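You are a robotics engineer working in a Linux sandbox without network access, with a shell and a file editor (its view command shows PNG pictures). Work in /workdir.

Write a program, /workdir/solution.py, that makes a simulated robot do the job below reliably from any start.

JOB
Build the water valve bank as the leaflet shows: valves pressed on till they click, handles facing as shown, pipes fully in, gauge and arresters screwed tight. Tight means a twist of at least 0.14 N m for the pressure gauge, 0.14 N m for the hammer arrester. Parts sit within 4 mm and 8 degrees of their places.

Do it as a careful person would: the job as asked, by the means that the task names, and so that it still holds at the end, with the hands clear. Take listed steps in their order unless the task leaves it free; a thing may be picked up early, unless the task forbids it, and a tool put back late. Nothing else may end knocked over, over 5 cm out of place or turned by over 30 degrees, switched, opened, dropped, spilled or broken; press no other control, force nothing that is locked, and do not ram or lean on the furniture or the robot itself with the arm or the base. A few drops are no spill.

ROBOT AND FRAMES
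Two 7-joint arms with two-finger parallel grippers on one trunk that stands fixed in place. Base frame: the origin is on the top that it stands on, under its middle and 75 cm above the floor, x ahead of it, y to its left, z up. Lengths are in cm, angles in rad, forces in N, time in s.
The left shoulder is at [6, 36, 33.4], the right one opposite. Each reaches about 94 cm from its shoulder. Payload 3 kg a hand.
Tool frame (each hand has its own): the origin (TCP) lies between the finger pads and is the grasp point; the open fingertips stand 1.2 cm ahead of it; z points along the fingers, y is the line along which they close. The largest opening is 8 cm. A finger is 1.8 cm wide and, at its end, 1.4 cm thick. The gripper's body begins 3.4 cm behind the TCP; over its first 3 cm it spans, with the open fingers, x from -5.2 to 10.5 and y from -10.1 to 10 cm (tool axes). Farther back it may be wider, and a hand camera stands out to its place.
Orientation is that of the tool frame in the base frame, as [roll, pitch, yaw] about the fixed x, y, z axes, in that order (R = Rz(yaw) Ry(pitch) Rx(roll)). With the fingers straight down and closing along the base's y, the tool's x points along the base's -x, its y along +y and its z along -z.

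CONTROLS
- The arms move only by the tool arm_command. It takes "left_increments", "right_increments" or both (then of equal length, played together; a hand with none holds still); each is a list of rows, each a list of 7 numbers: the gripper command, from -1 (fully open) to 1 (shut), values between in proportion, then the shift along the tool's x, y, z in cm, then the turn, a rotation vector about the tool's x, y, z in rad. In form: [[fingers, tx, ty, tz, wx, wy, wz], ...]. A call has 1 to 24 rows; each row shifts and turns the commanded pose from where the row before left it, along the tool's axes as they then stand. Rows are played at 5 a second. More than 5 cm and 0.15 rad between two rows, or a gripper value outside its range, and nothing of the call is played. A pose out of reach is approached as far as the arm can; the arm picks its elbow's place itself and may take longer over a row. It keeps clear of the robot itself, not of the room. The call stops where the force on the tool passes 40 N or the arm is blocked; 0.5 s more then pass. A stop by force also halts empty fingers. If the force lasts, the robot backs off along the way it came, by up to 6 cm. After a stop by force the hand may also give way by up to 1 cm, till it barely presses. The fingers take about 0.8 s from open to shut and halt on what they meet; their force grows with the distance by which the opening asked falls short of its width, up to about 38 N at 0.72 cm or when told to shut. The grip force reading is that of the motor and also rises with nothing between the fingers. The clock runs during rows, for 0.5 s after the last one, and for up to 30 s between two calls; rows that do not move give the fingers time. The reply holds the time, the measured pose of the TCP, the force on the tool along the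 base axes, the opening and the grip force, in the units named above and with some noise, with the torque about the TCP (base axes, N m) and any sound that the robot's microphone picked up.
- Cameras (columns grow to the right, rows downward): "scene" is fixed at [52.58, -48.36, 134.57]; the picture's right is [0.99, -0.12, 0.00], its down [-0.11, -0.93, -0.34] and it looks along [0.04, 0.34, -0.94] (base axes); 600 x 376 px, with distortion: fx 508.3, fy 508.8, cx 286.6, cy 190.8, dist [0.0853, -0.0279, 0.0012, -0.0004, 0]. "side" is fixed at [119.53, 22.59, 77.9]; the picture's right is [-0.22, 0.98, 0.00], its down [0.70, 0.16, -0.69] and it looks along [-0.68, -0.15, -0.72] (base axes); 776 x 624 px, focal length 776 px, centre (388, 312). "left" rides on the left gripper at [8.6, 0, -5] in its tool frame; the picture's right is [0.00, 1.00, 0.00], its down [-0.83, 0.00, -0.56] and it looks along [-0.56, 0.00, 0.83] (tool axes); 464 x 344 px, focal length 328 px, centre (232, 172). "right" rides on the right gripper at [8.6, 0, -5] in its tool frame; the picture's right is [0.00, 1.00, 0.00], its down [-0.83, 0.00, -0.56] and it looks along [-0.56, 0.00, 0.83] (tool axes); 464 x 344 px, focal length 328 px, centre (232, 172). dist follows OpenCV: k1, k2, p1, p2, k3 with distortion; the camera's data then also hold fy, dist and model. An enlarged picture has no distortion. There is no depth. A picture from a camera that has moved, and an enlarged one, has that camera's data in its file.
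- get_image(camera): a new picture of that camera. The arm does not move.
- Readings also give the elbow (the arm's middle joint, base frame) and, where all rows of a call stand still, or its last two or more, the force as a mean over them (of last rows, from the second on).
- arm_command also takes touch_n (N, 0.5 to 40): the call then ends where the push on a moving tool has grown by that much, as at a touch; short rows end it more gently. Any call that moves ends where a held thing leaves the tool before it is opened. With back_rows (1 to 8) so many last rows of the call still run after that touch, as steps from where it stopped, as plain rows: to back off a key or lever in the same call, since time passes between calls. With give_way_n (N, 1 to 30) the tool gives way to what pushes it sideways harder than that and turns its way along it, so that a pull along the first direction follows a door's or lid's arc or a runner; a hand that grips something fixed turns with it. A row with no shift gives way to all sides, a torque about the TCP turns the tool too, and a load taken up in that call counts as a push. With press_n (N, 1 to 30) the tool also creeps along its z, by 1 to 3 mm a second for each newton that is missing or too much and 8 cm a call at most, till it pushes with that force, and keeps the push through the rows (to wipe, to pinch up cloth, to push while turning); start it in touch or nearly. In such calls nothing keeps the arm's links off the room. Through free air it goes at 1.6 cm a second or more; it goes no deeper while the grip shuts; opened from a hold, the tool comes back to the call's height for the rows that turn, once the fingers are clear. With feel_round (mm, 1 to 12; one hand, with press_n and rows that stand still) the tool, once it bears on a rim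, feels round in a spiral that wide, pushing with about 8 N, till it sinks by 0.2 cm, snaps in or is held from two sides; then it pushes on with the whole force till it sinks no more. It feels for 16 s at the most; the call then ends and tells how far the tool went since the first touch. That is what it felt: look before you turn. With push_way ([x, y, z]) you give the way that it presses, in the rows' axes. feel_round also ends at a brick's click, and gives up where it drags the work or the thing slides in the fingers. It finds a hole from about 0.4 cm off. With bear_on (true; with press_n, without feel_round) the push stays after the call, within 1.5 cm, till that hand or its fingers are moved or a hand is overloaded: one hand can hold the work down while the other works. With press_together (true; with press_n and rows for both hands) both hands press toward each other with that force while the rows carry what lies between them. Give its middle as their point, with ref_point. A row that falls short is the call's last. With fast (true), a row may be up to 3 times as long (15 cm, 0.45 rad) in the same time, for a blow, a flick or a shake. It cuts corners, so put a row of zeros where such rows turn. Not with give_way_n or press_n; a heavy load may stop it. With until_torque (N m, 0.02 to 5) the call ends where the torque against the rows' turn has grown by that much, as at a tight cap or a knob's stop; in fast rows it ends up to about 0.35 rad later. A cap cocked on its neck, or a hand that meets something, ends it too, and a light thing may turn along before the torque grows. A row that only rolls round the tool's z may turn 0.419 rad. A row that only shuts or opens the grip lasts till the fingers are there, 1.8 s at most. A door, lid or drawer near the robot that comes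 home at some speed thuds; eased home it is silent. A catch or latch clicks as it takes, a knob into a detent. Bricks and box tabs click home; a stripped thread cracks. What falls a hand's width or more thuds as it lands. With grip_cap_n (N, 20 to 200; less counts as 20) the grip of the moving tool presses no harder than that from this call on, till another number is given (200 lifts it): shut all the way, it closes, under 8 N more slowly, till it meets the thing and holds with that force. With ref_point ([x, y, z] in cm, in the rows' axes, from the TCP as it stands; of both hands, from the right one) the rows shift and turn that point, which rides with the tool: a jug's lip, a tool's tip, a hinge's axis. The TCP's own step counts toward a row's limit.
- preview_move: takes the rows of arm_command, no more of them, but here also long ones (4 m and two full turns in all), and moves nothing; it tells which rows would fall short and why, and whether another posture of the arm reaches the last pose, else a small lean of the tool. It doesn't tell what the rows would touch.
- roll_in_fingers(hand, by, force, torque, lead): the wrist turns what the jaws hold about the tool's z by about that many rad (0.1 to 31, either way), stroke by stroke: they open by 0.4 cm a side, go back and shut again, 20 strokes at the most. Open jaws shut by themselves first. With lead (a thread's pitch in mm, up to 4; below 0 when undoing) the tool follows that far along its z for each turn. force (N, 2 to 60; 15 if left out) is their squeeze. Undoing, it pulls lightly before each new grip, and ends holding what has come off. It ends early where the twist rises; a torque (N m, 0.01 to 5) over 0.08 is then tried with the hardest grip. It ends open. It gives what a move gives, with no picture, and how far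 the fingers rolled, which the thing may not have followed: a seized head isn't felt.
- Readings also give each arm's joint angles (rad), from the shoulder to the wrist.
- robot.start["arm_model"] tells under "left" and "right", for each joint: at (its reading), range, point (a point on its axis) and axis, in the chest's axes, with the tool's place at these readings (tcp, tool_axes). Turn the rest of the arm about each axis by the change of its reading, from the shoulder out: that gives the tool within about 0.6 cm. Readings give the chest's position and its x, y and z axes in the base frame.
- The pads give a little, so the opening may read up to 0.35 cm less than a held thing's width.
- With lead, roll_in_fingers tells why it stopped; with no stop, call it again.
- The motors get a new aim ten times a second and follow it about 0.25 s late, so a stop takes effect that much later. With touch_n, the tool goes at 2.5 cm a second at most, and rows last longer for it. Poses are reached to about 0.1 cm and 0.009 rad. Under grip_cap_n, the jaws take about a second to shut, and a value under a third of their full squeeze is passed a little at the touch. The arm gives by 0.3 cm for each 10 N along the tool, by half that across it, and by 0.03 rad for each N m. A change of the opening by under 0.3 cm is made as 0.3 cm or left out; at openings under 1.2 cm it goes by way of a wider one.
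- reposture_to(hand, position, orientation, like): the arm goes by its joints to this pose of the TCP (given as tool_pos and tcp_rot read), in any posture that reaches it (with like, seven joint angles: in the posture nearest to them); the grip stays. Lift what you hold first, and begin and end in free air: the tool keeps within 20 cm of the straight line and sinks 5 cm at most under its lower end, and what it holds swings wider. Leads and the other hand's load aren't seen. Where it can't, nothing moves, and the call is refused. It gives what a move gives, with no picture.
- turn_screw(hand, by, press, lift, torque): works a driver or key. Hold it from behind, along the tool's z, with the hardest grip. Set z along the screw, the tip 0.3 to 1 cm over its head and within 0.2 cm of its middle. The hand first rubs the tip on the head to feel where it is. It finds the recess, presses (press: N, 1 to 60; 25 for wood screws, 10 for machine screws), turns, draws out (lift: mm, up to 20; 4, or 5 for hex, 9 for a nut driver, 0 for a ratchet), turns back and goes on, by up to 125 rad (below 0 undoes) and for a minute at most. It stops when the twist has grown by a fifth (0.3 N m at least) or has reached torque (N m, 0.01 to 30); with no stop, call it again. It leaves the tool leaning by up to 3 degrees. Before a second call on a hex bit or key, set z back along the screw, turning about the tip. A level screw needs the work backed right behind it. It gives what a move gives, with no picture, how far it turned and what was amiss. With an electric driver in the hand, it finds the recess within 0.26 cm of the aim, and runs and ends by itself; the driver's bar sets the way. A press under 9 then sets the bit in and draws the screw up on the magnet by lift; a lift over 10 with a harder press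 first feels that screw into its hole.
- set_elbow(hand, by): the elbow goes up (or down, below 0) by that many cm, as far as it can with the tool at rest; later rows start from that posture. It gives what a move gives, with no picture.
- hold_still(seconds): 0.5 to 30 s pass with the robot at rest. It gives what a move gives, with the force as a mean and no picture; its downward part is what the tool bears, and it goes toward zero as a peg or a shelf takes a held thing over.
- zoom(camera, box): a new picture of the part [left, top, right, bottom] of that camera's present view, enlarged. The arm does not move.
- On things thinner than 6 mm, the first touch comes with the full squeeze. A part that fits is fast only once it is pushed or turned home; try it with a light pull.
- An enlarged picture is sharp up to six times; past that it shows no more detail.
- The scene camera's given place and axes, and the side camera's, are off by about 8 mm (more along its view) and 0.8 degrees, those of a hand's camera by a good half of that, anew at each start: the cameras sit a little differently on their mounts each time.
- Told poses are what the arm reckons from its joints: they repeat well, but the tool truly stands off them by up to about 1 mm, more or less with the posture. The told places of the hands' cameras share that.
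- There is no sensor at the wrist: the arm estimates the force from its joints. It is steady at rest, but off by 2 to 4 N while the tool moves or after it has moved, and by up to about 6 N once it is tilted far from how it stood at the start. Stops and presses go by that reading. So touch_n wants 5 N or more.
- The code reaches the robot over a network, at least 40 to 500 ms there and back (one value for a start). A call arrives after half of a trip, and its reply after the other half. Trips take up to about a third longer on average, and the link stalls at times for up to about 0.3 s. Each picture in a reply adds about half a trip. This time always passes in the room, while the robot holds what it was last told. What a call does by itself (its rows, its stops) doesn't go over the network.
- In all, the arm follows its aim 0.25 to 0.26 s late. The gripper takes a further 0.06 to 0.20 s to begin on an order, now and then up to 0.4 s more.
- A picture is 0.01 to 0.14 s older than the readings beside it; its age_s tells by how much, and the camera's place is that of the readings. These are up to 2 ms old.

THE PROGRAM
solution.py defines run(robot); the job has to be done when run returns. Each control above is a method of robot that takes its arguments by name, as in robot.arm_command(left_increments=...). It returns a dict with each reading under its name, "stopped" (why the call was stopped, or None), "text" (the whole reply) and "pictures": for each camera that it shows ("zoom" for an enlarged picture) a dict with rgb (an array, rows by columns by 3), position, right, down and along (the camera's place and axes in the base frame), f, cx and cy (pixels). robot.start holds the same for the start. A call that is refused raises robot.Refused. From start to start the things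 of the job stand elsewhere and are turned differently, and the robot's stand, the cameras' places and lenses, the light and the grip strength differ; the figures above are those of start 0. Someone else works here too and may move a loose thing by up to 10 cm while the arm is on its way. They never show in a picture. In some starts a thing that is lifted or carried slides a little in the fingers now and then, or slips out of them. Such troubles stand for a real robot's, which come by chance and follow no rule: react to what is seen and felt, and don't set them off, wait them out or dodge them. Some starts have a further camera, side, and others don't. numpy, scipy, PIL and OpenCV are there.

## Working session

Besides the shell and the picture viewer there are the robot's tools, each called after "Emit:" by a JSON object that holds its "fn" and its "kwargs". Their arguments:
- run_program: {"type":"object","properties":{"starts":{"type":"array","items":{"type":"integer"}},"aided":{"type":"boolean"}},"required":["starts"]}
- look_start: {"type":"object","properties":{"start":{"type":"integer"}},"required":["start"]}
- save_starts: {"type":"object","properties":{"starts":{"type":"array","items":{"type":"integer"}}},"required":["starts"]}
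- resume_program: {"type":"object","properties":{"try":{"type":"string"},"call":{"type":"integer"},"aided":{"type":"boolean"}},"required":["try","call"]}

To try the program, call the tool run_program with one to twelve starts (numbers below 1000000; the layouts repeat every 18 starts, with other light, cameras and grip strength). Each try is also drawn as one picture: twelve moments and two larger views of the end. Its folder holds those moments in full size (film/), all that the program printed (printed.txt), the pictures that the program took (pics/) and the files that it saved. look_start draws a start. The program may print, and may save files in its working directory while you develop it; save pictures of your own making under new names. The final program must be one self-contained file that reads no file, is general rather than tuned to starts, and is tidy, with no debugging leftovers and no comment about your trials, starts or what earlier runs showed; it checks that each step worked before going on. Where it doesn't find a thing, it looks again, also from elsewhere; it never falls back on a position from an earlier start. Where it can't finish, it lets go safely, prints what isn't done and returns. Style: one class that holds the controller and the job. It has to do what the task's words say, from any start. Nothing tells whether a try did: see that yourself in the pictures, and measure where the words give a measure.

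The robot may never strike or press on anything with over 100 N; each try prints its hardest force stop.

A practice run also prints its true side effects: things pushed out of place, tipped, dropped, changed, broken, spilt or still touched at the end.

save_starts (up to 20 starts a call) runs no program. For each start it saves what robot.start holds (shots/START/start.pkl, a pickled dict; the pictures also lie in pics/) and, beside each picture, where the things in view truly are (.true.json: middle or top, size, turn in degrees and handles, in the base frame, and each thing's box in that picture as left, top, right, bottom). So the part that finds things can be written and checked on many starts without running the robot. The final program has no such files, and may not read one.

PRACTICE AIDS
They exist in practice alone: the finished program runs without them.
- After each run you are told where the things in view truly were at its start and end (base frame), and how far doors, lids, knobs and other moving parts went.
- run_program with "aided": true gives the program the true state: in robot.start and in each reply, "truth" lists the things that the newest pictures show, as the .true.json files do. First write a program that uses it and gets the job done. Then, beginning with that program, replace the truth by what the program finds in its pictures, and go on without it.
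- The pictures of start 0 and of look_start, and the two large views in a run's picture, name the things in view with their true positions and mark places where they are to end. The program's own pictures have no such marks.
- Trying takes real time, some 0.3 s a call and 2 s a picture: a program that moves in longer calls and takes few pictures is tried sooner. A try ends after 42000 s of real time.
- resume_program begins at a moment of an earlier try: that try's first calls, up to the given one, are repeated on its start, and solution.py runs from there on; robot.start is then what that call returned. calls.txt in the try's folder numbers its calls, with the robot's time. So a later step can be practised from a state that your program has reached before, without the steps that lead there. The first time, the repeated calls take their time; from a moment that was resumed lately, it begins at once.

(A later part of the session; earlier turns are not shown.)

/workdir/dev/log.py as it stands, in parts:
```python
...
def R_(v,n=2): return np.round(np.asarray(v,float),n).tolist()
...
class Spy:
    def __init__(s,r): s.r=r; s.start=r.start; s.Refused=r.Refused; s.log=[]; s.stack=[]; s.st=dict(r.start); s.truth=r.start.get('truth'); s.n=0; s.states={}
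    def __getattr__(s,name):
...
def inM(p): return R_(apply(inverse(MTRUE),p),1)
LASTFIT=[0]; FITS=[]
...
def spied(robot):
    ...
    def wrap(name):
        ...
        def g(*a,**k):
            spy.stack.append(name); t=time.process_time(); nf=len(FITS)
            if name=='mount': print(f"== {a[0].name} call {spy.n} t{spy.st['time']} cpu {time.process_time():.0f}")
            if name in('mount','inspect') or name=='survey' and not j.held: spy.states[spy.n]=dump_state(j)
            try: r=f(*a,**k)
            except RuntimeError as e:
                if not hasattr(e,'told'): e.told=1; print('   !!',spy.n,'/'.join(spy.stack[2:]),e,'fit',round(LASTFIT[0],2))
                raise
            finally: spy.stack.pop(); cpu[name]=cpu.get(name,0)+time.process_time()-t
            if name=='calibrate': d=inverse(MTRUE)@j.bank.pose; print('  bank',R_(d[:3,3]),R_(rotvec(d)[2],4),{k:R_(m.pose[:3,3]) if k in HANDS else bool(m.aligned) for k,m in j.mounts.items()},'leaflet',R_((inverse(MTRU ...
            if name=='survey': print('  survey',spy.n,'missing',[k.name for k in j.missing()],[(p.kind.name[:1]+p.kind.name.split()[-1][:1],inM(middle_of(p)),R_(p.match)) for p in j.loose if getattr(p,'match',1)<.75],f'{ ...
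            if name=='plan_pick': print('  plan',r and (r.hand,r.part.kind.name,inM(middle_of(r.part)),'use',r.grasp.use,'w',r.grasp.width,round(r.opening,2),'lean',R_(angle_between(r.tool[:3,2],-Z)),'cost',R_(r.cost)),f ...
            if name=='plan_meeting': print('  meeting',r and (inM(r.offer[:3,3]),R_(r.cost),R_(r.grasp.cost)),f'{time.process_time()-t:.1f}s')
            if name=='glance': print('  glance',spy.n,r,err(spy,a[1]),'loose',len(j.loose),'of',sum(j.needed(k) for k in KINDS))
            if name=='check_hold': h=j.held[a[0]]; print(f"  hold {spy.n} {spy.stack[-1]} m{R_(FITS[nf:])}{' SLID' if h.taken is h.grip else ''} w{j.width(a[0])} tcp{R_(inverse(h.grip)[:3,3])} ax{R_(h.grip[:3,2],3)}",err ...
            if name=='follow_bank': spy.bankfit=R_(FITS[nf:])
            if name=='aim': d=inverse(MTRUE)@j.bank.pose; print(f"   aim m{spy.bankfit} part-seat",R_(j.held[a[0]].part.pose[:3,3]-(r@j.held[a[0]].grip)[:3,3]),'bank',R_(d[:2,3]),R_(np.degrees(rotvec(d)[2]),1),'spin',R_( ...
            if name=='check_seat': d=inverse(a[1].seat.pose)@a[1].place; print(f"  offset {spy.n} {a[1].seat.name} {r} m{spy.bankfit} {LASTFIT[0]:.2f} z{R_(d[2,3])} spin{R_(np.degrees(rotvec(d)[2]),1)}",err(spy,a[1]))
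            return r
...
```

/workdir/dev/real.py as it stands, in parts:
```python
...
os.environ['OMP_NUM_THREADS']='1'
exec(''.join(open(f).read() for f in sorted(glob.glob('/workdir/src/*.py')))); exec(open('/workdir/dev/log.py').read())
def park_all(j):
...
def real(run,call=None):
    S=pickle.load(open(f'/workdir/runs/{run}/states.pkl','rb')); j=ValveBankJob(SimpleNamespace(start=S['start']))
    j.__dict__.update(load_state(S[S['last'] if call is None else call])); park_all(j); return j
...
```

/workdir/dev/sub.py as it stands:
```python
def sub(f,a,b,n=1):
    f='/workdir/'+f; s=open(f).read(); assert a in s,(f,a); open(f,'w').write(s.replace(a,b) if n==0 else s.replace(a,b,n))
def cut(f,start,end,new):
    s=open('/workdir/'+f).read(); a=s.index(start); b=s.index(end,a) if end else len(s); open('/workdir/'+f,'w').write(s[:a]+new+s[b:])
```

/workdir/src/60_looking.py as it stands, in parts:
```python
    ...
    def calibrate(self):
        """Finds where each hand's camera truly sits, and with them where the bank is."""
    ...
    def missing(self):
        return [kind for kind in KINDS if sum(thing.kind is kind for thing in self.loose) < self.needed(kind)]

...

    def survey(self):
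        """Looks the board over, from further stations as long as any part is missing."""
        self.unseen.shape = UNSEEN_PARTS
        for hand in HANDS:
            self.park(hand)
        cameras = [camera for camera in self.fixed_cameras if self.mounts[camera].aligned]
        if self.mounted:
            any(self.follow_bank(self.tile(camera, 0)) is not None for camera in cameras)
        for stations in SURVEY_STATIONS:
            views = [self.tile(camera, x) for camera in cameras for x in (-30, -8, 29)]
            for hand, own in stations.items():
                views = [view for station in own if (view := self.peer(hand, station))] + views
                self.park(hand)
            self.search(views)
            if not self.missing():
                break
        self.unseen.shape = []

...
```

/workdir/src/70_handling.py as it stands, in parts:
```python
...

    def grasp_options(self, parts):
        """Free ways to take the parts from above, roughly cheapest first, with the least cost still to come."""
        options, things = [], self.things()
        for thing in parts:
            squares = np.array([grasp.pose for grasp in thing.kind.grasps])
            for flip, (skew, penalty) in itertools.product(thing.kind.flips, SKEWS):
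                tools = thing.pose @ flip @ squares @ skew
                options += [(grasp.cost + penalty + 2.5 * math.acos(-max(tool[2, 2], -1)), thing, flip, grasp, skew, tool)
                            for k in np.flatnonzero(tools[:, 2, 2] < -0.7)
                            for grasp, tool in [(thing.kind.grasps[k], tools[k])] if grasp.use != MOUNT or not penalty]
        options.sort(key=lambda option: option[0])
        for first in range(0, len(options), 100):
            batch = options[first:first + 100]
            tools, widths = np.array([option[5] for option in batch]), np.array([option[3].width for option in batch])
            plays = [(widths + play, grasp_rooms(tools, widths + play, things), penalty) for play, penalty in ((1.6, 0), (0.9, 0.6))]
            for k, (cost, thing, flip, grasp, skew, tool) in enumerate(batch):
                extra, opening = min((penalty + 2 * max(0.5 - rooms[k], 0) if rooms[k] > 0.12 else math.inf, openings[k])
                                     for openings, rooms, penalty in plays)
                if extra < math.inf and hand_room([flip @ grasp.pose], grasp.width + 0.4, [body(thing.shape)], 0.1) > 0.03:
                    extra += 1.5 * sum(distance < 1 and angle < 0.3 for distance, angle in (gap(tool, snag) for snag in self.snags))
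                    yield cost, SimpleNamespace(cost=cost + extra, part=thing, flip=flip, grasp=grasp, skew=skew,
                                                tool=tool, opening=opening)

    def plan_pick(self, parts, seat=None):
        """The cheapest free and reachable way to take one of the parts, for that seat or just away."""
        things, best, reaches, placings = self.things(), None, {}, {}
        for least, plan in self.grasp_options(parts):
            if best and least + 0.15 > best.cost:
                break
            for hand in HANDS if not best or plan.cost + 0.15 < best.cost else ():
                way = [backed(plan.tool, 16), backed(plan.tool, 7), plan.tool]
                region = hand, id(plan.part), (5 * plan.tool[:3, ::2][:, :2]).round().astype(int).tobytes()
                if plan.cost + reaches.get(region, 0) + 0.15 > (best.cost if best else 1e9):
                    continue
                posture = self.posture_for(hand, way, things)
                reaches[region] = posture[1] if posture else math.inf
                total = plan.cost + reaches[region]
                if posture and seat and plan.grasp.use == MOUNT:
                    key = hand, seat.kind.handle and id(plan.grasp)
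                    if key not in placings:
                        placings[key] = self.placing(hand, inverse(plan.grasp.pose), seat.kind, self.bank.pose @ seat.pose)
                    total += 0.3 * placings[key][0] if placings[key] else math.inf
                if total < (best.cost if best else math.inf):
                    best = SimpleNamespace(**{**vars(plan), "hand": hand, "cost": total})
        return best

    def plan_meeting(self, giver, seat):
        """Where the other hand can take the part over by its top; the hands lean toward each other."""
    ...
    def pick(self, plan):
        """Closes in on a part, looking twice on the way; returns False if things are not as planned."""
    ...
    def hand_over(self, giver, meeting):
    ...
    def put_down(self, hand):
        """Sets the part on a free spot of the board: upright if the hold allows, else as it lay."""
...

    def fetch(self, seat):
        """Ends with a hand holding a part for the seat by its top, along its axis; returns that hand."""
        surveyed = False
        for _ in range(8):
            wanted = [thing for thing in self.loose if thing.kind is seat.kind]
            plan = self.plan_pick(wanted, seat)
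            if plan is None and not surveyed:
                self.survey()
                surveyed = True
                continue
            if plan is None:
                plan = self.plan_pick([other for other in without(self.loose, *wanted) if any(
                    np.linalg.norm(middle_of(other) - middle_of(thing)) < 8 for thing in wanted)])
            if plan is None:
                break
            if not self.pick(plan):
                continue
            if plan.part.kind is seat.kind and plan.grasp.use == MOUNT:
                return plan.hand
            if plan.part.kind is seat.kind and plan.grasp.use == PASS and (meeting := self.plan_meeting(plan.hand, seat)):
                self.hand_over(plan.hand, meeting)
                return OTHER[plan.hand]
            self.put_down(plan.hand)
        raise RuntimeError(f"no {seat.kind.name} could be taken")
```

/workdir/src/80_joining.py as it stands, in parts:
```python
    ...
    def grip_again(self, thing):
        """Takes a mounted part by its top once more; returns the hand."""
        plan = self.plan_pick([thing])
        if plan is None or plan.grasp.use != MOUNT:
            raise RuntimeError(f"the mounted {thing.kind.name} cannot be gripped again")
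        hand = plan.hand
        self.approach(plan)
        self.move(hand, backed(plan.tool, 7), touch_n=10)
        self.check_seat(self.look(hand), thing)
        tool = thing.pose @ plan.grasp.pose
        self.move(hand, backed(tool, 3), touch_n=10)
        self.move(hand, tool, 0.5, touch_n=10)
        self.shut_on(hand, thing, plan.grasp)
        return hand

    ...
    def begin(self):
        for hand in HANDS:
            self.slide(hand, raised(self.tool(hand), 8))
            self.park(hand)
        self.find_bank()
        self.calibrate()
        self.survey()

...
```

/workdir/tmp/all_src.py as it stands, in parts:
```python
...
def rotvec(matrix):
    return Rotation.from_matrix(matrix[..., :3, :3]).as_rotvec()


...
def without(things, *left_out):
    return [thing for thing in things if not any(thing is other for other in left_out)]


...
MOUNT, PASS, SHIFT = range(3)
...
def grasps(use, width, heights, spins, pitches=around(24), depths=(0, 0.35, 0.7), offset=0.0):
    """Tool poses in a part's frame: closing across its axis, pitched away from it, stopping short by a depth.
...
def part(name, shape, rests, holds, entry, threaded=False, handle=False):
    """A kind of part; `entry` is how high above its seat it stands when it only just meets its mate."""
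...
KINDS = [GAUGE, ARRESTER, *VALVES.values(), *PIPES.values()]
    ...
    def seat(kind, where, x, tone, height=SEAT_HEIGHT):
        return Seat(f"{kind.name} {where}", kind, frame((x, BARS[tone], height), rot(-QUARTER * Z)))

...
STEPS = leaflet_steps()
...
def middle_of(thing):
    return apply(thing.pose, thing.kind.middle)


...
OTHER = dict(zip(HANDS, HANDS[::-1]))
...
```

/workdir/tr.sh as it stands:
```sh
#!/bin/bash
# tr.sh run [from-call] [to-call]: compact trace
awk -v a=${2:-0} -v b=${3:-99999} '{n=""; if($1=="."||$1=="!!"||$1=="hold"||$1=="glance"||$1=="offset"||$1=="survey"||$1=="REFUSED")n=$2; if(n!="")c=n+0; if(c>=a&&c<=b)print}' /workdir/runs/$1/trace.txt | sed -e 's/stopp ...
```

View /workdir/tmp/v.png

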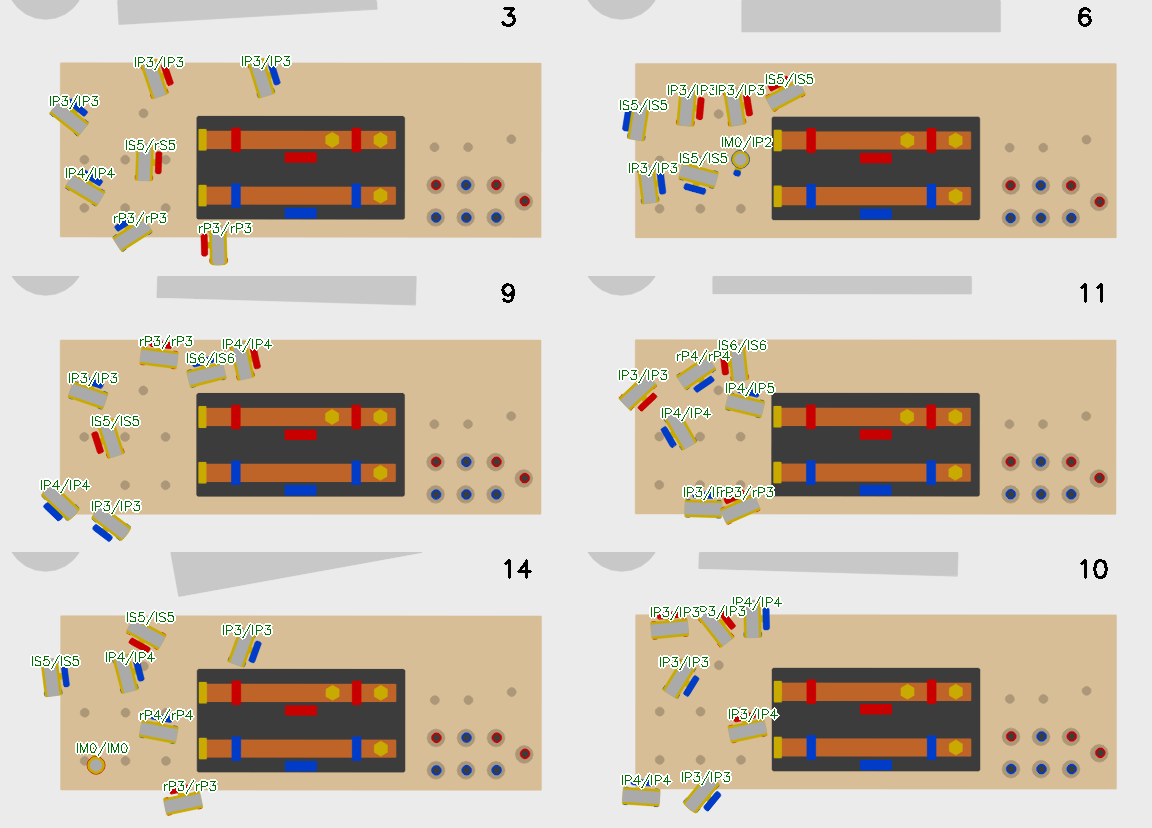

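```bash
cd /workdir && cat > tmp/e1.py <<'EOF'
exec(open('/workdir/dev/sub.py').read())
f='src/60_looking.py'
sub(f,'''    def survey(self):
        """Looks the board over, from further stations as long as any part is missing."""''','''    def survey(self, kinds):
        """Looks the board over, from further stations as long as any part of these kinds is missing."""''')
sub(f,'''            if not self.missing():
                break''','''            if len(without(kinds, *self.missing())) == len(kinds):
                break''')
f='src/70_handling.py'
sub(f,'def grasp_options(self, parts):','def grasp_options(self, parts, uses):')
sub(f,'''                            for grasp, tool in [(thing.kind.grasps[k], tools[k])] if grasp.use != MOUNT or not penalty]''','''                            for grasp, tool in [(thing.kind.grasps[k], tools[k])]
                            if grasp.use in uses and not (penalty and grasp.use == MOUNT)]''')
sub(f,'def plan_pick(self, parts, seat=None):','def plan_pick(self, parts, seat=None, uses=(MOUNT, PASS, SHIFT)):')
sub(f,'self.grasp_options(parts):','self.grasp_options(parts, uses):')
cut(f,'    def fetch(self, seat):',None,'''    def fetch(self, seat):
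        """Ends with a hand holding a part for the seat by its top, along its axis; returns that hand."""
        for _ in range(8):
            wanted = [thing for thing in self.loose if thing.kind is seat.kind]
            in_the_way = [other for other in without(self.loose, *wanted)
                          if any(np.linalg.norm(middle_of(other) - middle_of(thing)) < 8 for thing in wanted)]
            plan = self.plan_pick(wanted, seat) or self.plan_pick(in_the_way)
            if plan is None:
                break
            if not self.pick(plan):
                continue
            if plan.part.kind is seat.kind and plan.grasp.use == MOUNT:
                return plan.hand
            if plan.part.kind is seat.kind and plan.grasp.use == PASS and (meeting := self.plan_meeting(plan.hand, seat)):
                self.hand_over(plan.hand, meeting)
                return OTHER[plan.hand]
            self.put_down(plan.hand)
        raise RuntimeError(f"no {seat.kind.name} could be taken")
''')
f='src/80_joining.py'
sub(f,'''        plan = self.plan_pick([thing])
        if plan is None or plan.grasp.use != MOUNT:''','''        plan = self.plan_pick([thing], uses=[MOUNT])
        if plan is None:''')
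sub(f,'''                    self.survey()
''','''                    self.survey([seat.kind])
''')
sub(f,'''        self.calibrate()
        self.survey()''','''        self.calibrate()
        self.survey(KINDS)''')
f='dev/log.py'
sub(f,'''                if not hasattr(e,'told'): e.told=1; print('   !!',spy.n,'/'.join(spy.stack[2:]),e,'fit',round(LASTFIT[0],2))
''','''                if not hasattr(e,'told'):
                    e.told=1; print('   !!',spy.n,'/'.join(spy.stack[2:]),e,'fit',round(LASTFIT[0],2)); spy.fails.append((len(j.mounted),str(e)))
                    if spy.fails.count(spy.fails[-1])>=4 or len(spy.fails)>16: raise ValueError('dev abort')
''')
sub(f,"s.states={}","s.states={}; s.fails=[]")
EOF
python3 tmp/e1.py && ./mk.sh dev/log.py && cat > tmp/p2.py <<'EOF'
exec(open('/workdir/dev/real.py').read())
for run,c in (('019_start0',258),('019_start100',300)):
    j=real(run,c)
    for p in [p for p in j.loose if p.kind.handle]:
        t0=time.time(); pl=j.plan_pick([p],STEPS[5] if p.kind is STEPS[5].kind else STEPS[6]); print(run,p.kind.name,inM(middle_of(p)),pl and (pl.hand,pl.grasp.use,pl.grasp.width,round(pl.cost,1),R_(rotvec(pl.skew))),round(time.time()-t0,1))
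EOF
python3 tmp/p2.py
```

```text
import ok 1.1
019_start0 blue valve [-0.4, 14.1, 2.3] ('left', 1, 4.15, np.float64(3.8), [-0.3, 0.0, 0.0]) 1.1
019_start0 red valve [-14.5, 12.3, 2.3] ('left', 2, 6.0, np.float64(4.8), [0.0, 0.0, 0.0]) 2.2
019_start0 blue valve [-31.3, 4.2, 2.3] ('left', 1, 4.15, np.float64(3.3), [-0.15, 0.0, 0.0]) 0.7
019_start0 blue valve [-35.2, -3.5, 2.4] ('left', 1, 4.15, np.float64(3.6), [0.3, 0.0, -0.2]) 0.6
019_start0 blue valve [-37.3, -12.8, 2.0] ('left', 1, 4.15, np.float64(2.8), [0.15, 0.0, 0.0]) 1.0
019_start100 blue valve [-32.9, 6.8, 2.2] ('left', 1, 4.15, np.float64(3.6), [-0.15, 0.0, 0.0]) 0.9
019_start100 blue valve [-20.7, 16.7, 2.2] ('right', 1, 4.15, np.float64(3.6), [0.15, 0.0, 0.0]) 0.9
019_start100 red valve [-21.5, -1.9, 2.4] ('left', 1, 4.15, np.float64(3.6), [0.15, 0.0, 0.2]) 0.7
019_start100 blue valve [-39.5, -13.0, 0.7] ('left', 2, 6.0, np.float64(5.7), [0.0, 0.0, 0.0]) 2.8
```

Emit:
{"fn": "run_program", "kwargs": {"starts": [0,100,186,189], "aided": true}}

```text
start 0: the program ran to its end; ended at 1565 s after 734 calls; force stops 0; side effects: none; picture: runs/021_start0/film.png
truly, at the start (base frame, cm): blue pipe middle [73.0, 15.4, 5.9], turned 45.0 degrees; blue pipe middle [80.0, 22.5, 5.9], turned 45.0 degrees; blue pipe middle [72.7, 22.8, 5.9], turned 45.0 degrees; blue pipe middle [76.5, 19.0, 5.9], turned 45.0 degrees; red pipe middle [69.2, 19.2, 5.9], turned 45.0 degrees; red pipe middle [76.2, 26.3, 5.9], turned 45.0 degrees; red pipe middle [81.5, 27.7, 5.9], turned 45.0 degrees; blue valve middle [33.3, -30.2, 1.8], turned -113.0 degrees; blue valve middle [41.6, 15.5, 2.0], turned 54.0 degrees; blue valve middle [26.9, -13.3, 2.0], turned 42.0 degrees; blue valve middle [28.6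, -21.4, 2.0], turned 125.0 degrees; red valve middle [21.1, -18.7, 2.0], turned 29.0 degrees; red valve middle [32.1, 4.3, 2.0], turned 132.0 degrees; red valve middle [25.3, -3.1, 2.0], turned 88.0 degrees; pressure gauge middle [71.3, 37.4, 3.3], turned -130.0 degrees; hammer arrester middle [64.5, 23.5, 5.8], turned 45.0 degrees
truly, at the end (base frame, cm): blue pipe middle [52.9, 0.4, 15.3], turned -37.0 degrees; blue pipe middle [49.0, -3.6, 15.2], turned 30.0 degrees; blue pipe middle [45.1, -7.5, 15.3], turned 1.0 degrees; blue pipe middle [56.7, 4.3, 15.2], turned 31.0 degrees; red pipe middle [42.4, 2.9, 15.2], turned -115.0 degrees; red pipe middle [38.5, -1.0, 15.2], turned 1.0 degrees; red pipe middle [46.2, 6.8, 15.2], turned 0.0 degrees; blue valve middle [45.6, -7.9, 9.5], turned -134.0 degrees; blue valve middle [57.2, 3.9, 9.5], turned 46.0 degrees; blue valve middle [49.5, -4.0, 9.5], turned 46.0 degrees; blue valve middle [53.3, -0.1, 9.5], turned -136.0 degrees; red valve middle [39.0, -1.5, 9.5], turned 45.0 degrees; red valve middle [46.7, 6.3, 9.5], turned 46.0 degrees; red valve middle [42.9, 2.4, 9.5], turned 46.0 degrees; pressure gauge middle [51.6, 12.4, 8.9], turned -144.0 degrees; hammer arrester middle [63.8, 11.6, 11.4], turned 90.0 degrees
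troubles 0 []
The valve bank is built.
cpu 200 {'pick': 43, 'set_on': 41}

start 100: the program ran to its end; ended at 2039 s after 1002 calls; force stops 0; side effects: none; picture: runs/021_start100/film.png
truly, at the start (base frame, cm): blue pipe middle [73.0, 15.4, 5.9], turned 45.0 degrees; blue pipe middle [80.0, 22.5, 5.9], turned 45.0 degrees; blue pipe middle [72.7, 22.8, 5.9], turned 45.0 degrees; blue pipe middle [76.5, 19.0, 5.9], turned 45.0 degrees; red pipe middle [69.1, 19.3, 5.9], turned 45.0 degrees; red pipe middle [76.2, 26.3, 5.9], turned 45.0 degrees; red pipe middle [81.4, 27.8, 5.9], turned 45.0 degrees; blue valve middle [24.0, -12.9, 2.0], turned 14.0 degrees; blue valve middle [25.3, 3.0, 2.0], turned 47.0 degrees; blue valve middle [40.0, -23.7, 1.8], turned -23.0 degrees; blue valve middle [32.2, -30.9, 1.4], turned -47.0 degrees; red valve middle [15.8, -7.9, 2.0], turned 141.0 degrees; red valve middle [36.8, -10.7, 2.1], turned 147.0 degrees; red valve middle [21.7, -2.1, 2.0], turned 83.0 degrees; pressure gauge middle [66.9, 40.8, 3.3], turned 127.0 degrees; hammer arrester middle [64.5, 23.5, 5.8], turned 45.0 degrees
truly, at the end (base frame, cm): blue pipe middle [43.6, -4.1, 2.8], turned -38.0 degrees; blue pipe middle [52.7, 0.5, 15.3], turned 61.0 degrees; blue pipe middle [48.8, -3.4, 15.2], turned 60.0 degrees; blue pipe middle [44.9, -7.3, 15.3], turned 60.0 degrees; red pipe middle [38.4, -0.8, 15.2], turned -144.0 degrees; red pipe middle [42.3, 3.1, 15.3], turned 0.0 degrees; red pipe middle [46.2, 7.0, 15.3], turned -1.0 degrees; blue valve middle [57.1, 3.8, 9.5], turned 46.0 degrees; blue valve middle [53.2, 0.0, 9.5], turned -135.0 degrees; blue valve middle [49.3, -3.9, 9.5], turned 45.0 degrees; blue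 valve middle [45.4, -7.8, 9.5], turned -136.0 degrees; red valve middle [46.7, 6.5, 9.5], turned -134.0 degrees; red valve middle [42.9, 2.6, 9.5], turned -133.0 degrees; red valve middle [38.9, -1.3, 9.5], turned 35.0 degrees; pressure gauge middle [51.7, 12.4, 8.9], turned 111.0 degrees; hammer arrester middle [57.4, 18.1, 11.4], turned 89.0 degrees
troubles 8 ['425 fetch/pick/check_hold the blue valve is not in the left hand as it should be fit 0.04', '529 fetch/hand_over/travel the left arm did not get through (stopped (left hand): the held thing left th', '626 set_on the blue valve cannot be seated the way it is held fit 0.94']
ValueError: dev abort
cpu 401 {'survey': 147, 'plan_pick': 106, 'pick': 43, 'aim': 45, 'set_on': 50}

start 186: the program ran to its end; ended at 1350 s after 626 calls; force stops 0; side effects: none; picture: runs/021_start186/film.png
truly, at the start (base frame, cm): blue pipe middle [73.0, 15.4, 5.9], turned 45.0 degrees; blue pipe middle [80.0, 22.5, 5.9], turned 45.0 degrees; blue pipe middle [72.7, 22.8, 5.9], turned 45.0 degrees; blue pipe middle [76.5, 19.0, 5.9], turned 45.0 degrees; red pipe middle [69.1, 19.3, 5.9], turned 45.0 degrees; red pipe middle [76.2, 26.3, 5.9], turned 45.0 degrees; red pipe middle [81.4, 27.8, 5.9], turned 45.0 degrees; blue valve middle [31.6, -16.9, 2.0], turned -60.0 degrees; blue valve middle [34.7, -10.2, 3.9], turned 30.0 degrees; blue valve middle [17.3, -17.4, 1.8], turned -144.0 degrees; blue valve middle [26.9, -22.8, 2.0], turned 53.0 degrees; red valve middle [22.4, -9.3, 2.0], turned 40.0 degrees; red valve middle [31.4, 3.4, 2.0], turned 163.0 degrees; red valve middle [27.9, -3.6, 2.0], turned 54.0 degrees; pressure gauge middle [67.9, 36.7, 3.3], turned 174.0 degrees; hammer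 arrester middle [64.5, 23.5, 5.8], turned 45.0 degrees
truly, at the end (base frame, cm): blue pipe middle [73.0, 15.5, 5.9], turned 45.0 degrees; blue pipe middle [80.1, 22.5, 5.9], turned 45.0 degrees; blue pipe middle [72.7, 22.8, 5.9], turned 45.0 degrees; blue pipe middle [76.5, 19.0, 5.9], turned 45.0 degrees; red pipe middle [69.2, 19.3, 5.9], turned 45.0 degrees; red pipe middle [76.3, 26.4, 5.9], turned 45.0 degrees; red pipe middle [81.5, 27.8, 5.9], turned 45.0 degrees; blue valve middle [53.3, 0.0, 9.5], turned 47.0 degrees; blue valve middle [45.6, -7.8, 9.5], turned 45.0 degrees; blue valve middle [17.4, -17.4, 1.8], turned -144.0 degrees; blue valve middle [49.4, -3.9, 9.5], turned -134.0 degrees; red valve middle [42.9, 2.5, 9.5], turned 45.0 degrees; red valve middle [46.8, 6.5, 9.5], turned -130.0 degrees; red valve middle [39.0, -1.4, 9.5], turned 46.0 degrees; pressure gauge middle [51.6, 12.5, 8.9], turned 159.0 degrees; hammer arrester middle [63.8, 11.7, 11.4], turned 91.0 degrees
troubles 5 ['290 fetch/pick the left hand did not arrive (stopped in row 5 (left hand): the arm was blocked; the comm', '526 fetch/pick the left hand did not arrive (it fell short) fit 0.97', '558 fetch/pick the left hand did not arrive (it fell short) fit 0.96']
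ValueError: dev abort
cpu 223 {'survey': 70, 'plan_pick': 54}

start 189: the program ran to its end; ended at 2469 s after 1160 calls; force stops 0; side effects: wm pipe4 is still touched; picture: runs/021_start189/film.png
truly, at the start (base frame, cm): blue pipe middle [73.0, 15.4, 5.9], turned 45.0 degrees; blue pipe middle [80.0, 22.5, 5.9], turned 45.0 degrees; blue pipe middle [72.7, 22.8, 5.9], turned 45.0 degrees; blue pipe middle [76.5, 19.0, 5.9], turned 45.0 degrees; red pipe middle [69.1, 19.3, 5.9], turned 45.0 degrees; red pipe middle [76.2, 26.3, 5.9], turned 45.0 degrees; red pipe middle [81.4, 27.8, 5.9], turned 45.0 degrees; blue valve middle [38.1, -26.8, 1.6], turned -56.0 degrees; blue valve middle [31.3, 2.8, 2.0], turned 149.0 degrees; blue valve middle [29.7, -30.3, 1.9], turned -104.0 degrees; blue valve middle [20.1, -13.2, 2.0], turned 116.0 degrees; red valve middle [27.8, -16.9, 2.0], turned -116.0 degrees; red valve middle [34.8, 8.9, 2.0], turned 58.0 degrees; red valve middle [23.9, -0.6, 2.0], turned 127.0 degrees; pressure gauge middle [79.2, 38.1, 2.4], turned 86.0 degrees; hammer arrester middle [64.5, 23.5, 5.8], turned 45.0 degrees
truly, at the end (base frame, cm): blue pipe middle [19.5, -9.3, 5.9], turned 42.0 degrees; blue pipe middle [44.2, -3.5, 13.2], turned 15.0 degrees; blue pipe middle [72.7, 22.8, 5.9], turned 46.0 degrees; blue pipe middle [45.3, -7.7, 18.9], turned 62.0 degrees; red pipe middle [46.4, 6.6, 15.3], turned -111.0 degrees; red pipe middle [42.6, 2.6, 15.2], turned -53.0 degrees; red pipe middle [38.7, -1.2, 15.3], turned 91.0 degrees; blue valve middle [49.7, -4.2, 9.5], turned -134.0 degrees; blue valve middle [57.4, 3.6, 9.5], turned -132.0 degrees; blue valve middle [53.5, -0.3, 9.5], turned 45.0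 degrees; blue valve middle [45.8, -8.2, 9.5], turned -136.0 degrees; red valve middle [46.9, 6.1, 9.5], turned -134.0 degrees; red valve middle [43.1, 2.1, 9.5], turned 45.0 degrees; red valve middle [39.2, -1.8, 9.5], turned -133.0 degrees; pressure gauge middle [51.8, 12.1, 8.9], turned 41.0 degrees; hammer arrester middle [57.4, 17.9, 11.4], turned 90.0 degrees
troubles 6 ['321 fetch/hand_over/travel the left arm did not get through (stopped (left hand): the held thing left th', '771 secure/check_seat the blue pipe did not stay on its seat fit 0.08', '863 set_on the left hand did not arrive (stopped in row 1 (left hand): the force on the tool changed by ']
ValueError: dev abort
cpu 386 {'survey': 177, 'plan_pick': 45, 'pick': 47, 'aim': 41, 'set_on': 47}
```

```bash
cd /workdir; ls runs | tail -5; for r in 100 186 189; do echo "--- $r"; grep -E "^==|!!|survey" runs/021_start$r/trace.txt | cut -c1-230; done
```

```text
020_start197
021_start0
021_start100
021_start186
021_start189
--- 100
  survey 100 missing [] [('bv', [-29.1, -12.3, 2.3], 0.6)] 90s
== gauge on the HOT bar call 100 t221.1 cpu 105
== arrester on the HOT bar call 136 t382.9 cpu 111
== arrester on the COLD bar call 171 t515.2 cpu 121
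== red valve at port 1 call 206 t649.1 cpu 130
== red valve at port 2 call 250 t726.1 cpu 141
== red valve at port 3 call 301 t808.9 cpu 157
== blue valve at port 1 call 348 t879.6 cpu 165
== blue valve at port 2 call 401 t963.9 cpu 176
   !! 425 fetch/pick/check_hold the blue valve is not in the left hand as it should be fit 0.04
  survey 469 missing [] [('bv', [-29.5, -12.7, 1.8], 0.62)] 28s
== blue valve at port 3 call 515 t1171.8 cpu 221
   !! 529 fetch/hand_over/travel the left arm did not get through (stopped (left hand): the held thing left the tool; the commanded pose is now the measured one) fit 0.09
  survey 553 missing [] [] 11s
== blue valve at port 4 call 600 t1312.9 cpu 243
   !! 626 set_on the blue valve cannot be seated the way it is held fit 0.94
  survey 655 missing [] [] 3s
== red pipe at port 1 call 685 t1453.9 cpu 258
== red pipe at port 2 call 744 t1575.2 cpu 268
== red pipe at port 3 call 773 t1618.2 cpu 275
== blue pipe at port 1 call 802 t1663.1 cpu 282
   !! 831 secure/check_seat the blue pipe did not stay on its seat fit 0.0
  survey 854 missing [] [] 8s
== blue pipe at port 2 call 883 t1796.6 cpu 305
== blue pipe at port 3 call 913 t1842.2 cpu 313
== blue pipe at port 4 call 942 t1888.4 cpu 321
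   !! 942 fetch no blue pipe could be taken fit 0.93
  survey 964 missing [] [] 2s
   !! 964 fetch no blue pipe could be taken fit 0.81
  survey 983 missing [] [] 2s
   !! 983 fetch no blue pipe could be taken fit 0.81
  survey 1002 missing [] [] 2s
   !! 1002 fetch no blue pipe could be taken fit 0.79
--- 186
  survey 65 missing [] [('gg', [33.8, 10.5, 3.3], 0.73), ('bv', [-29.7, -1.1, 2.2], 0.71), ('bv', [-22.7, 1.5, 3.9], 0.65)] 53s
== gauge on the HOT bar call 65 t99.5 cpu 69
== arrester on the HOT bar call 100 t302.4 cpu 78
== arrester on the COLD bar call 136 t444.6 cpu 87
== red valve at port 1 call 171 t579.1 cpu 96
== red valve at port 2 call 218 t653.4 cpu 105
== red valve at port 3 call 266 t738.3 cpu 120
   !! 290 fetch/pick the left hand did not arrive (stopped in row 5 (left hand): the arm was blocked; the commanded pose is now the measured one) fit 0.04
  survey 316 missing [] [('bv', [-29.6, -1.1, 2.2], 0.69), ('bv', [-22.7, 1.5, 3.9], 0.66)] 7s
== blue valve at port 1 call 380 t946.9 cpu 160
== blue valve at port 2 call 409 t985.4 cpu 164
== blue valve at port 3 call 455 t1055.4 cpu 171
== blue valve at port 4 call 518 t1165.0 cpu 188
   !! 526 fetch/pick the left hand did not arrive (it fell short) fit 0.97
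  survey 552 missing [] [('bv', [-39.6, 7.8, 1.8], 0.74)] 3s
   !! 558 fetch/pick the left hand did not arrive (it fell short) fit 0.96
  survey 584 missing [] [] 3s
   !! 590 fetch/pick the left hand did not arrive (it fell short) fit 0.13
  survey 616 missing [] [('bv', [-39.6, 7.8, 1.8], 0.74)] 3s
   !! 622 fetch/pick the left hand did not arrive (it fell short) fit 0.18
--- 189
  survey 65 missing [] [] 36s
== gauge on the HOT bar call 65 t108.1 cpu 52
== arrester on the HOT bar call 100 t289.2 cpu 58
== arrester on the COLD bar call 135 t424.4 cpu 66
== red valve at port 1 call 170 t560.8 cpu 75
== red valve at port 2 call 217 t645.0 cpu 84
== red valve at port 3 call 287 t777.5 cpu 107
   !! 321 fetch/hand_over/travel the left arm did not get through (stopped (left hand): the held thing left the tool; the commanded pose is now the measured one) fit 0.9
  survey 347 missing [] [] 15s
== blue valve at port 1 call 393 t993.6 cpu 150
== blue valve at port 2 call 440 t1074.7 cpu 158
== blue valve at port 3 call 486 t1161.3 cpu 167
== blue valve at port 4 call 532 t1244.7 cpu 178
== red pipe at port 1 call 606 t1380.8 cpu 201
== red pipe at port 2 call 637 t1434.8 cpu 209
== red pipe at port 3 call 685 t1521.3 cpu 216
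== blue pipe at port 1 call 714 t1573.4 cpu 222
   !! 771 secure/check_seat the blue pipe did not stay on its seat fit 0.08
  survey 844 missing ['blue pipe'] [] 33s
   !! 863 set_on the left hand did not arrive (stopped in row 1 (left hand): the force on the tool changed by as much as was asked; the commanded pose now lies on the row's line, as far along as the tool got) fit 0.73
  survey 942 missing ['blue pipe'] [] 27s
   !! 961 set_on the left hand did not arrive (stopped in row 1 (left hand): the force on the tool changed by as much as was asked; the commanded pose now lies on the row's line, as far along as the tool got) fit 0.73
  survey 1040 missing ['blue pipe'] [] 33s
   !! 1060 set_on the left hand did not arrive (stopped in row 1 (left hand): the force on the tool changed by as much as was asked; the commanded pose now lies on the row's line, as far along as the tool got) fit 0.74
  survey 1139 missing ['blue pipe'] [] 33s
   !! 1159 set_on the left hand did not arrive (stopped in row 1 (left hand): the force on the tool changed by as much as was asked; the commanded pose now lies on the row's line, as far along as the tool got) fit 0.75
```

View /workdir/runs/021_start0/film.png

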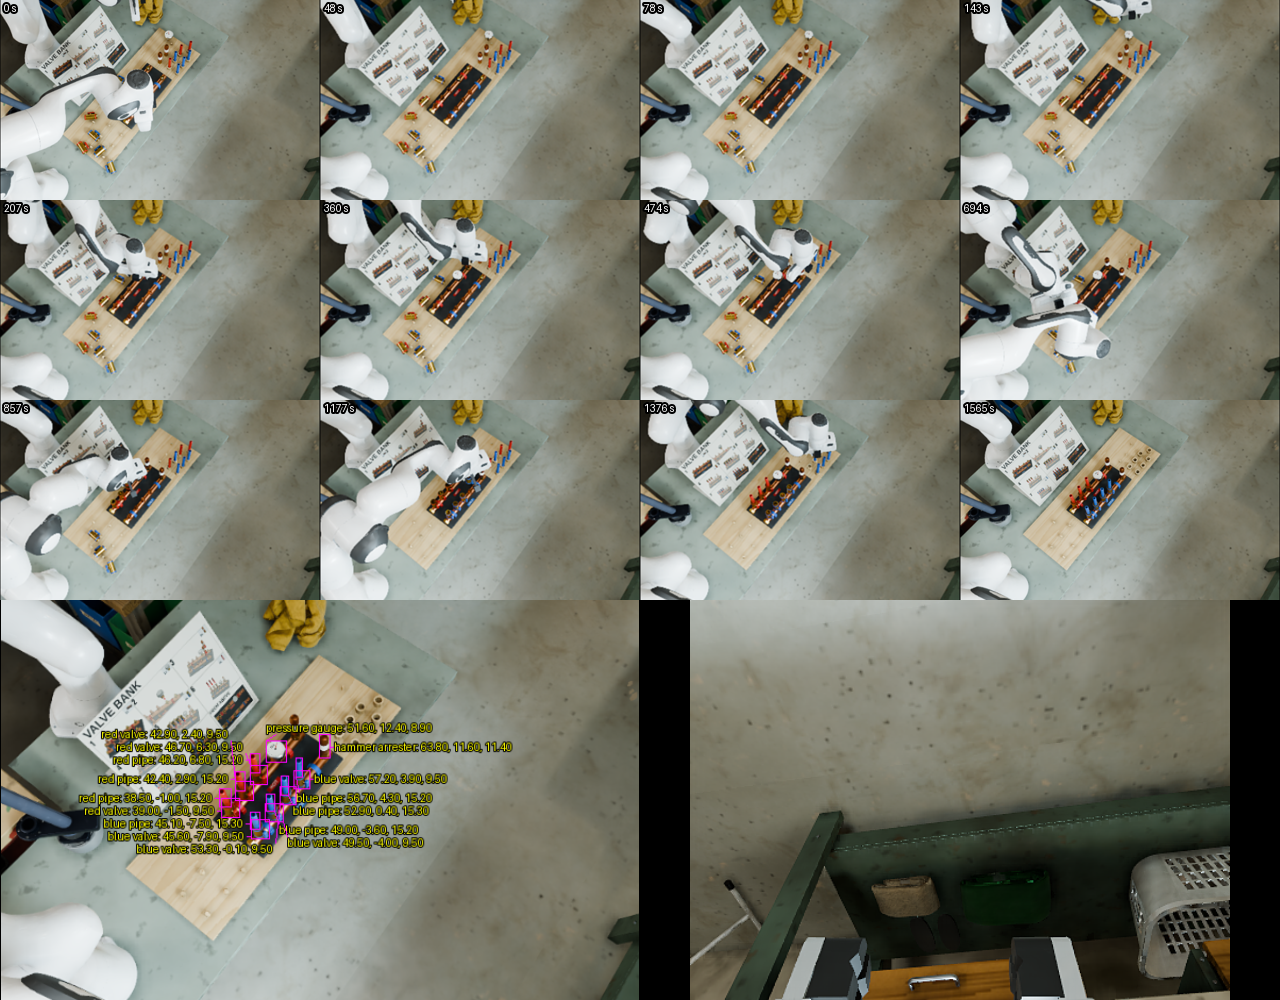

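```bash
cd /workdir && ls -l --time-style=full-iso runs/021_start*/trace.txt runs/021_start*/film.png | awk '{print $7,$9}'; ls -l --time-style=full-iso runs/021_start0/pics | awk '{print $7,$9}' | sed -n '2p;10p;100p;300p;$p'; W=200 ./tr.sh 021_start100 802 836
```

```text
00:00:00.000000000 runs/021_start0/film.png
18:34:19.749373308 runs/021_start0/trace.txt
00:00:00.000000000 runs/021_start100/film.png
18:49:30.037356643 runs/021_start100/trace.txt
00:00:00.000000000 runs/021_start186/film.png
18:25:36.305304242 runs/021_start186/trace.txt
00:00:00.000000000 runs/021_start189/film.png
18:58:37.293376645 runs/021_start189/trace.txt
00:00:00.000000000 000_left.json
00:00:00.000000000 006_zoom.json
00:00:00.000000000 106_left.json
00:00:00.000000000 518_right.json
00:00:00.000000000 781_left.png
  glance 805 True err[-0.04,-0.11,-0.0] y45.0 t0/0 loose 4 of 4
  glance 807 True err[0.05,-0.13,-0.0] y45.0 t0/0 loose 4 of 4
  hold 813 pick m[0.92] w1.45 tcp[0.11,0.11,8.35] ax[-0.015,0.0,-1.0] err[-0.02,-0.1,-0.07] y44.0 t0/1
  hold 815 aim m[0.82,0.95] SLID w1.45 tcp[-0.94,0.66,7.82] ax[-0.194,-0.009,-0.981] err[0.15,-0.67,0.35] y-1.0 t0/11
   aim m[0.67,0.67] part-seat [0.13,0.05,13.45] bank [0.08,0.21] -0.2 spin [-0.179,-0.038,0.008]
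  hold 818 aim m[0.74,0.82,0.8,0.82,0.59] w1.45 tcp[-0.96,0.69,7.81] ax[-0.194,-0.013,-0.981] err[0.1,-0.66,0.47] y-2.0 t11/0
   aim m[0.67,0.67] part-seat [-0.1,0.05,5.36] bank [0.06,0.19] 0.1 spin [0.001,0.003,-0.0]
  hold 820 aim m[0.7,0.77,0.8,0.74,0.56] w1.43 tcp[-0.96,0.63,7.83] ax[-0.194,-0.01,-0.981] err[0.11,-0.63,0.37] y-2.0 t10/0
   aim m[0.71,0.72] part-seat [-0.03,0.08,3.45] bank [0.09,0.21] 0.1 spin [-0.006,-0.004,0.0]
    . 822 t1693 set_on arm_ l {touch_n: 6} p[44.81,-6.25,20.66] F[0.8,-1.2,0.7] Tz-0.12 w1.43  ["TOUCH row 3
    . 823 t1695 set_on arm_ l {press_n: 24} p[44.92,-6.32,20.56] F[-3.1,2.7,22.8] Tz-0.29 w1.43  []
  hold 824 aim m[0.66,0.72,0.73,0.78,0.53] SLID w1.43 tcp[-0.89,0.81,9.24] ax[-0.103,-0.031,-0.994] err[0.19,-1.02,-0.93] y-3.0 t12/6
   aim m[0.61,0.66] part-seat [0.5,-0.92,1.25] bank [-0.09,0.45] 1.6 spin [0.096,0.052,0.002]
    . 825 t1698 press_home arm_ l {press_n: 30} p[44.92,-6.32,20.48] F[-5.3,5.4,30.1] Tz-0.31 w1.38  []
    . 826 t1700 press_home arm_ l {press_n: 30} p[44.92,-6.32,20.47] F[-5.4,5.3,30.0] Tz-0.32 w1.38  []
    . 827 t1703 press_home arm_ l {press_n: 5} p[44.78,-6.31,20.51] F[-1.3,-0.1,5.7] Tz-0.17 w1.38  []
    . 828 t1704 press_home arm_ l {} p[44.77,-6.3,20.5] F[-0.2,-1.3,-0.4] Tz-0.2 w2.69  [heard: thud]
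   !! 831 secure/check_seat the blue pipe did not stay on its seat fit 0.0
blue pipe at port 1: the blue pipe did not stay on its seat
```

```bash
cd /workdir && W=200 ./tr.sh 021_start189 714 772
```

```text
  glance 717 True err[0.15,-0.01,-0.0] y46.0 t0/0 loose 4 of 4
  glance 719 True err[0.17,-0.12,0.0] y46.0 t0/0 loose 4 of 4
  hold 725 pick m[0.79,0.79,0.88,0.87,0.88] w1.39 tcp[-0.16,-0.12,8.32] ax[-0.003,-0.003,-1.0] err[0.15,-0.03,2.13] y49.0 t0/1
  hold 727 aim m[0.78,0.78,0.89] SLID w1.39 tcp[-0.18,0.56,9.35] ax[-0.124,0.005,-0.992] err[0.13,-0.09,1.06] y65.0 t1/7
   aim m[0.83] part-seat [-0.13,0.18,11.95] bank [0.26,-0.22] 0.7 spin [-0.111,-0.038,0.0]
  hold 730 aim m[0.92] w1.39 tcp[-0.18,0.55,9.38] ax[-0.129,0.006,-0.992] err[0.12,0.03,1.04] y65.0 t7/0
   aim m[0.82] part-seat [0.02,0.17,5.25] bank [0.26,-0.18] 0.9 spin [-0.003,-0.003,0.0]
  hold 732 aim m[0.92] w1.39 tcp[-0.18,0.56,9.38] ax[-0.132,0.005,-0.991] err[0.13,0.0,1.08] y65.0 t7/0
   aim m[0.84] part-seat [-0.06,0.08,3.5] bank [0.23,-0.17] 1.0 spin [-0.008,-0.003,0.0]
    . 733 t1603 set_on arm_ l {touch_n: 10} p[45.19,-7.27,22.91] F[-0.2,1.5,1.3] Tz0.13 w1.39  ["TOUCH row 1
    . 734 t1604 set_on arm_ l {touch_n: 6} p[45.2,-7.25,22.9] F[-0.3,0.2,0.9] Tz0.18 w1.39  ["TOUCH row 3
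    . 735 t1607 set_on arm_ l {press_n: 24} p[45.34,-7.3,22.81] F[-2.3,3.4,23.3] Tz-0.03 w1.39  []
  hold 736 aim m[0.88,0.93,0.81,0.83,0.71] w1.39 tcp[-0.14,0.58,9.36] ax[-0.113,0.014,-0.994] err[0.14,0.06,0.96] y67.0 t9/2
   aim m[0.77,0.78] part-seat [0.17,-0.43,3.18] bank [0.22,-0.17] 1.0 spin [0.028,0.002,-0.0]
    . 737 t1610 set_on arm_ l {press_n: 4} p[45.18,-7.2,22.75] F[-0.6,1.3,4.1] Tz0.05 w1.39  []
  hold 739 aim m[0.91] w1.39 tcp[-0.19,0.6,9.35] ax[-0.094,0.008,-0.996] err[0.13,-0.01,0.93] y68.0 t10/2
   aim m[0.81] part-seat [0.09,-0.47,4.46] bank [0.25,-0.17] 0.9 spin [0.036,0.006,-0.0]
  hold 741 aim m[0.94] w1.39 tcp[-0.18,0.62,9.35] ax[-0.096,0.008,-0.995] err[0.14,-0.02,0.97] y68.0 t8/1
   aim m[0.82] part-seat [-0.02,0.06,3.5] bank [0.24,-0.18] 0.9 spin [-0.009,0.003,-0.0]
    . 744 t1617 set_on arm_ l {touch_n: 6} p[45.16,-7.1,22.71] F[-1.6,0.9,1.1] Tz0.06 w1.39  ["TOUCH row 3
    . 745 t1634 set_on arm_ l {press_n: 24,feel_round: 2} p[45.08,-7.07,22.49] F[0.5,0.9,8.0] Tz0.15 w1.32  [went: [-0.08,-0.01,-0.22]]
  hold 746 aim m[0.94] w1.32 tcp[-0.21,0.64,9.32] ax[-0.062,0.005,-0.998] err[0.22,-0.07,0.8] y82.0 t10/2
   aim m[0.79,0.79] part-seat [0.11,-0.28,2.91] bank [0.23,-0.18] 1.0 spin [0.031,0.016,0.0]
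    . 747 t1638 set_on arm_ l {press_n: 4} p[45.11,-7.01,22.5] F[0.2,0.7,4.7] Tz0.07 w1.32  []
  hold 749 aim m[0.93] w1.32 tcp[-0.2,0.64,9.32] ax[-0.058,0.004,-0.998] err[0.23,-0.13,0.75] y82.0 t10/2
   aim m[0.82] part-seat [0.02,-0.24,4.27] bank [0.23,-0.18] 1.0 spin [0.031,0.013,0.0]
  hold 751 aim m[0.93] w1.32 tcp[-0.19,0.65,9.31] ax[-0.06,0.005,-0.998] err[0.22,-0.11,0.83] y82.0 t8/0
   aim m[0.84] part-seat [0.04,0.06,3.54] bank [0.23,-0.21] 0.9 spin [-0.002,0.003,-0.0]
    . 753 t1644 set_on arm_ l {touch_n: 6} p[45.18,-7.12,22.54] F[-0.5,0.8,1.9] Tz0.21 w1.32  ["TOUCH row 3
    . 754 t1661 set_on arm_ l {press_n: 24,feel_round: 3} p[45.1,-7.29,22.4] F[-0.3,0.8,5.1] Tz0.1 w1.32  [went: [-0.14,-0.18,-0.1]]
  hold 755 aim m[0.85,0.91,0.95,0.93,0.66] w1.32 tcp[-0.16,0.66,9.32] ax[-0.04,0.003,-0.999] err[0.27,-0.16,0.7] y82.0 t10/1
   aim m[0.8,0.79] part-seat [0.03,-0.4,2.8] bank [0.22,-0.19] 1.0 spin [0.019,0.011,0.0]
    . 756 t1665 set_on arm_ l {press_n: 4} p[45.07,-7.27,22.4] F[-0.7,0.4,3.4] Tz0.09 w1.32  []
  hold 759 aim m[0.87,0.93,0.89,0.7,0.67] w1.32 tcp[-0.19,0.66,9.32] ax[-0.051,0.004,-0.999] err[0.25,-0.03,0.64] y82.0 t9/1
   aim m[0.83] part-seat [-0.01,-0.23,4.36] bank [0.24,-0.2] 0.9 spin [0.007,0.005,0.0]
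  hold 761 aim m[0.91] w1.32 tcp[-0.19,0.66,9.3] ax[-0.039,0.004,-0.999] err[0.26,-0.18,0.7] y82.0 t9/1
   aim m[0.85] part-seat [-0.04,-0.19,3.42] bank [0.23,-0.2] 1.0 spin [0.013,-0.001,-0.0]
    . 763 t1672 set_on arm_ l {touch_n: 6} p[45.18,-7.08,22.41] F[0.4,0.5,1.3] Tz0.09 w1.32  ["TOUCH row 3
    . 764 t1689 set_on arm_ l {press_n: 24,feel_round: 4} p[45.17,-7.11,22.24] F[-0.1,2.0,6.5] Tz-0.06 w1.34  [went: [-0.04,-0.05,-0.16]]
  hold 765 aim m[0.58,0.86,0.88,0.88,0.63] SLID w1.34 tcp[-0.16,0.3,10.19] ax[0.085,0.006,-0.996] err[0.3,-0.31,-0.26] y82.0 t11/8
   aim m[0.81] part-seat [0.31,-0.96,1.87] bank [0.2,-0.21] 1.0 spin [0.127,0.039,0.0]
    . 766 t1692 press_home arm_ l {press_n: 30} p[45.26,-7.17,22.02] F[-4.5,6.5,29.4] Tz0.09 w1.34  []
    . 767 t1695 press_home arm_ l {press_n: 30} p[45.28,-7.17,22.02] F[-4.2,6.4,29.1] Tz0.25 w1.34  []
    . 768 t1697 press_home arm_ l {press_n: 5} p[45.17,-7.09,21.99] F[-0.5,1.4,5.6] Tz0.25 w1.34  []
   !! 771 secure/check_seat the blue pipe did not stay on its seat fit 0.08
blue pipe at port 1: the blue pipe did not stay on its seat
```

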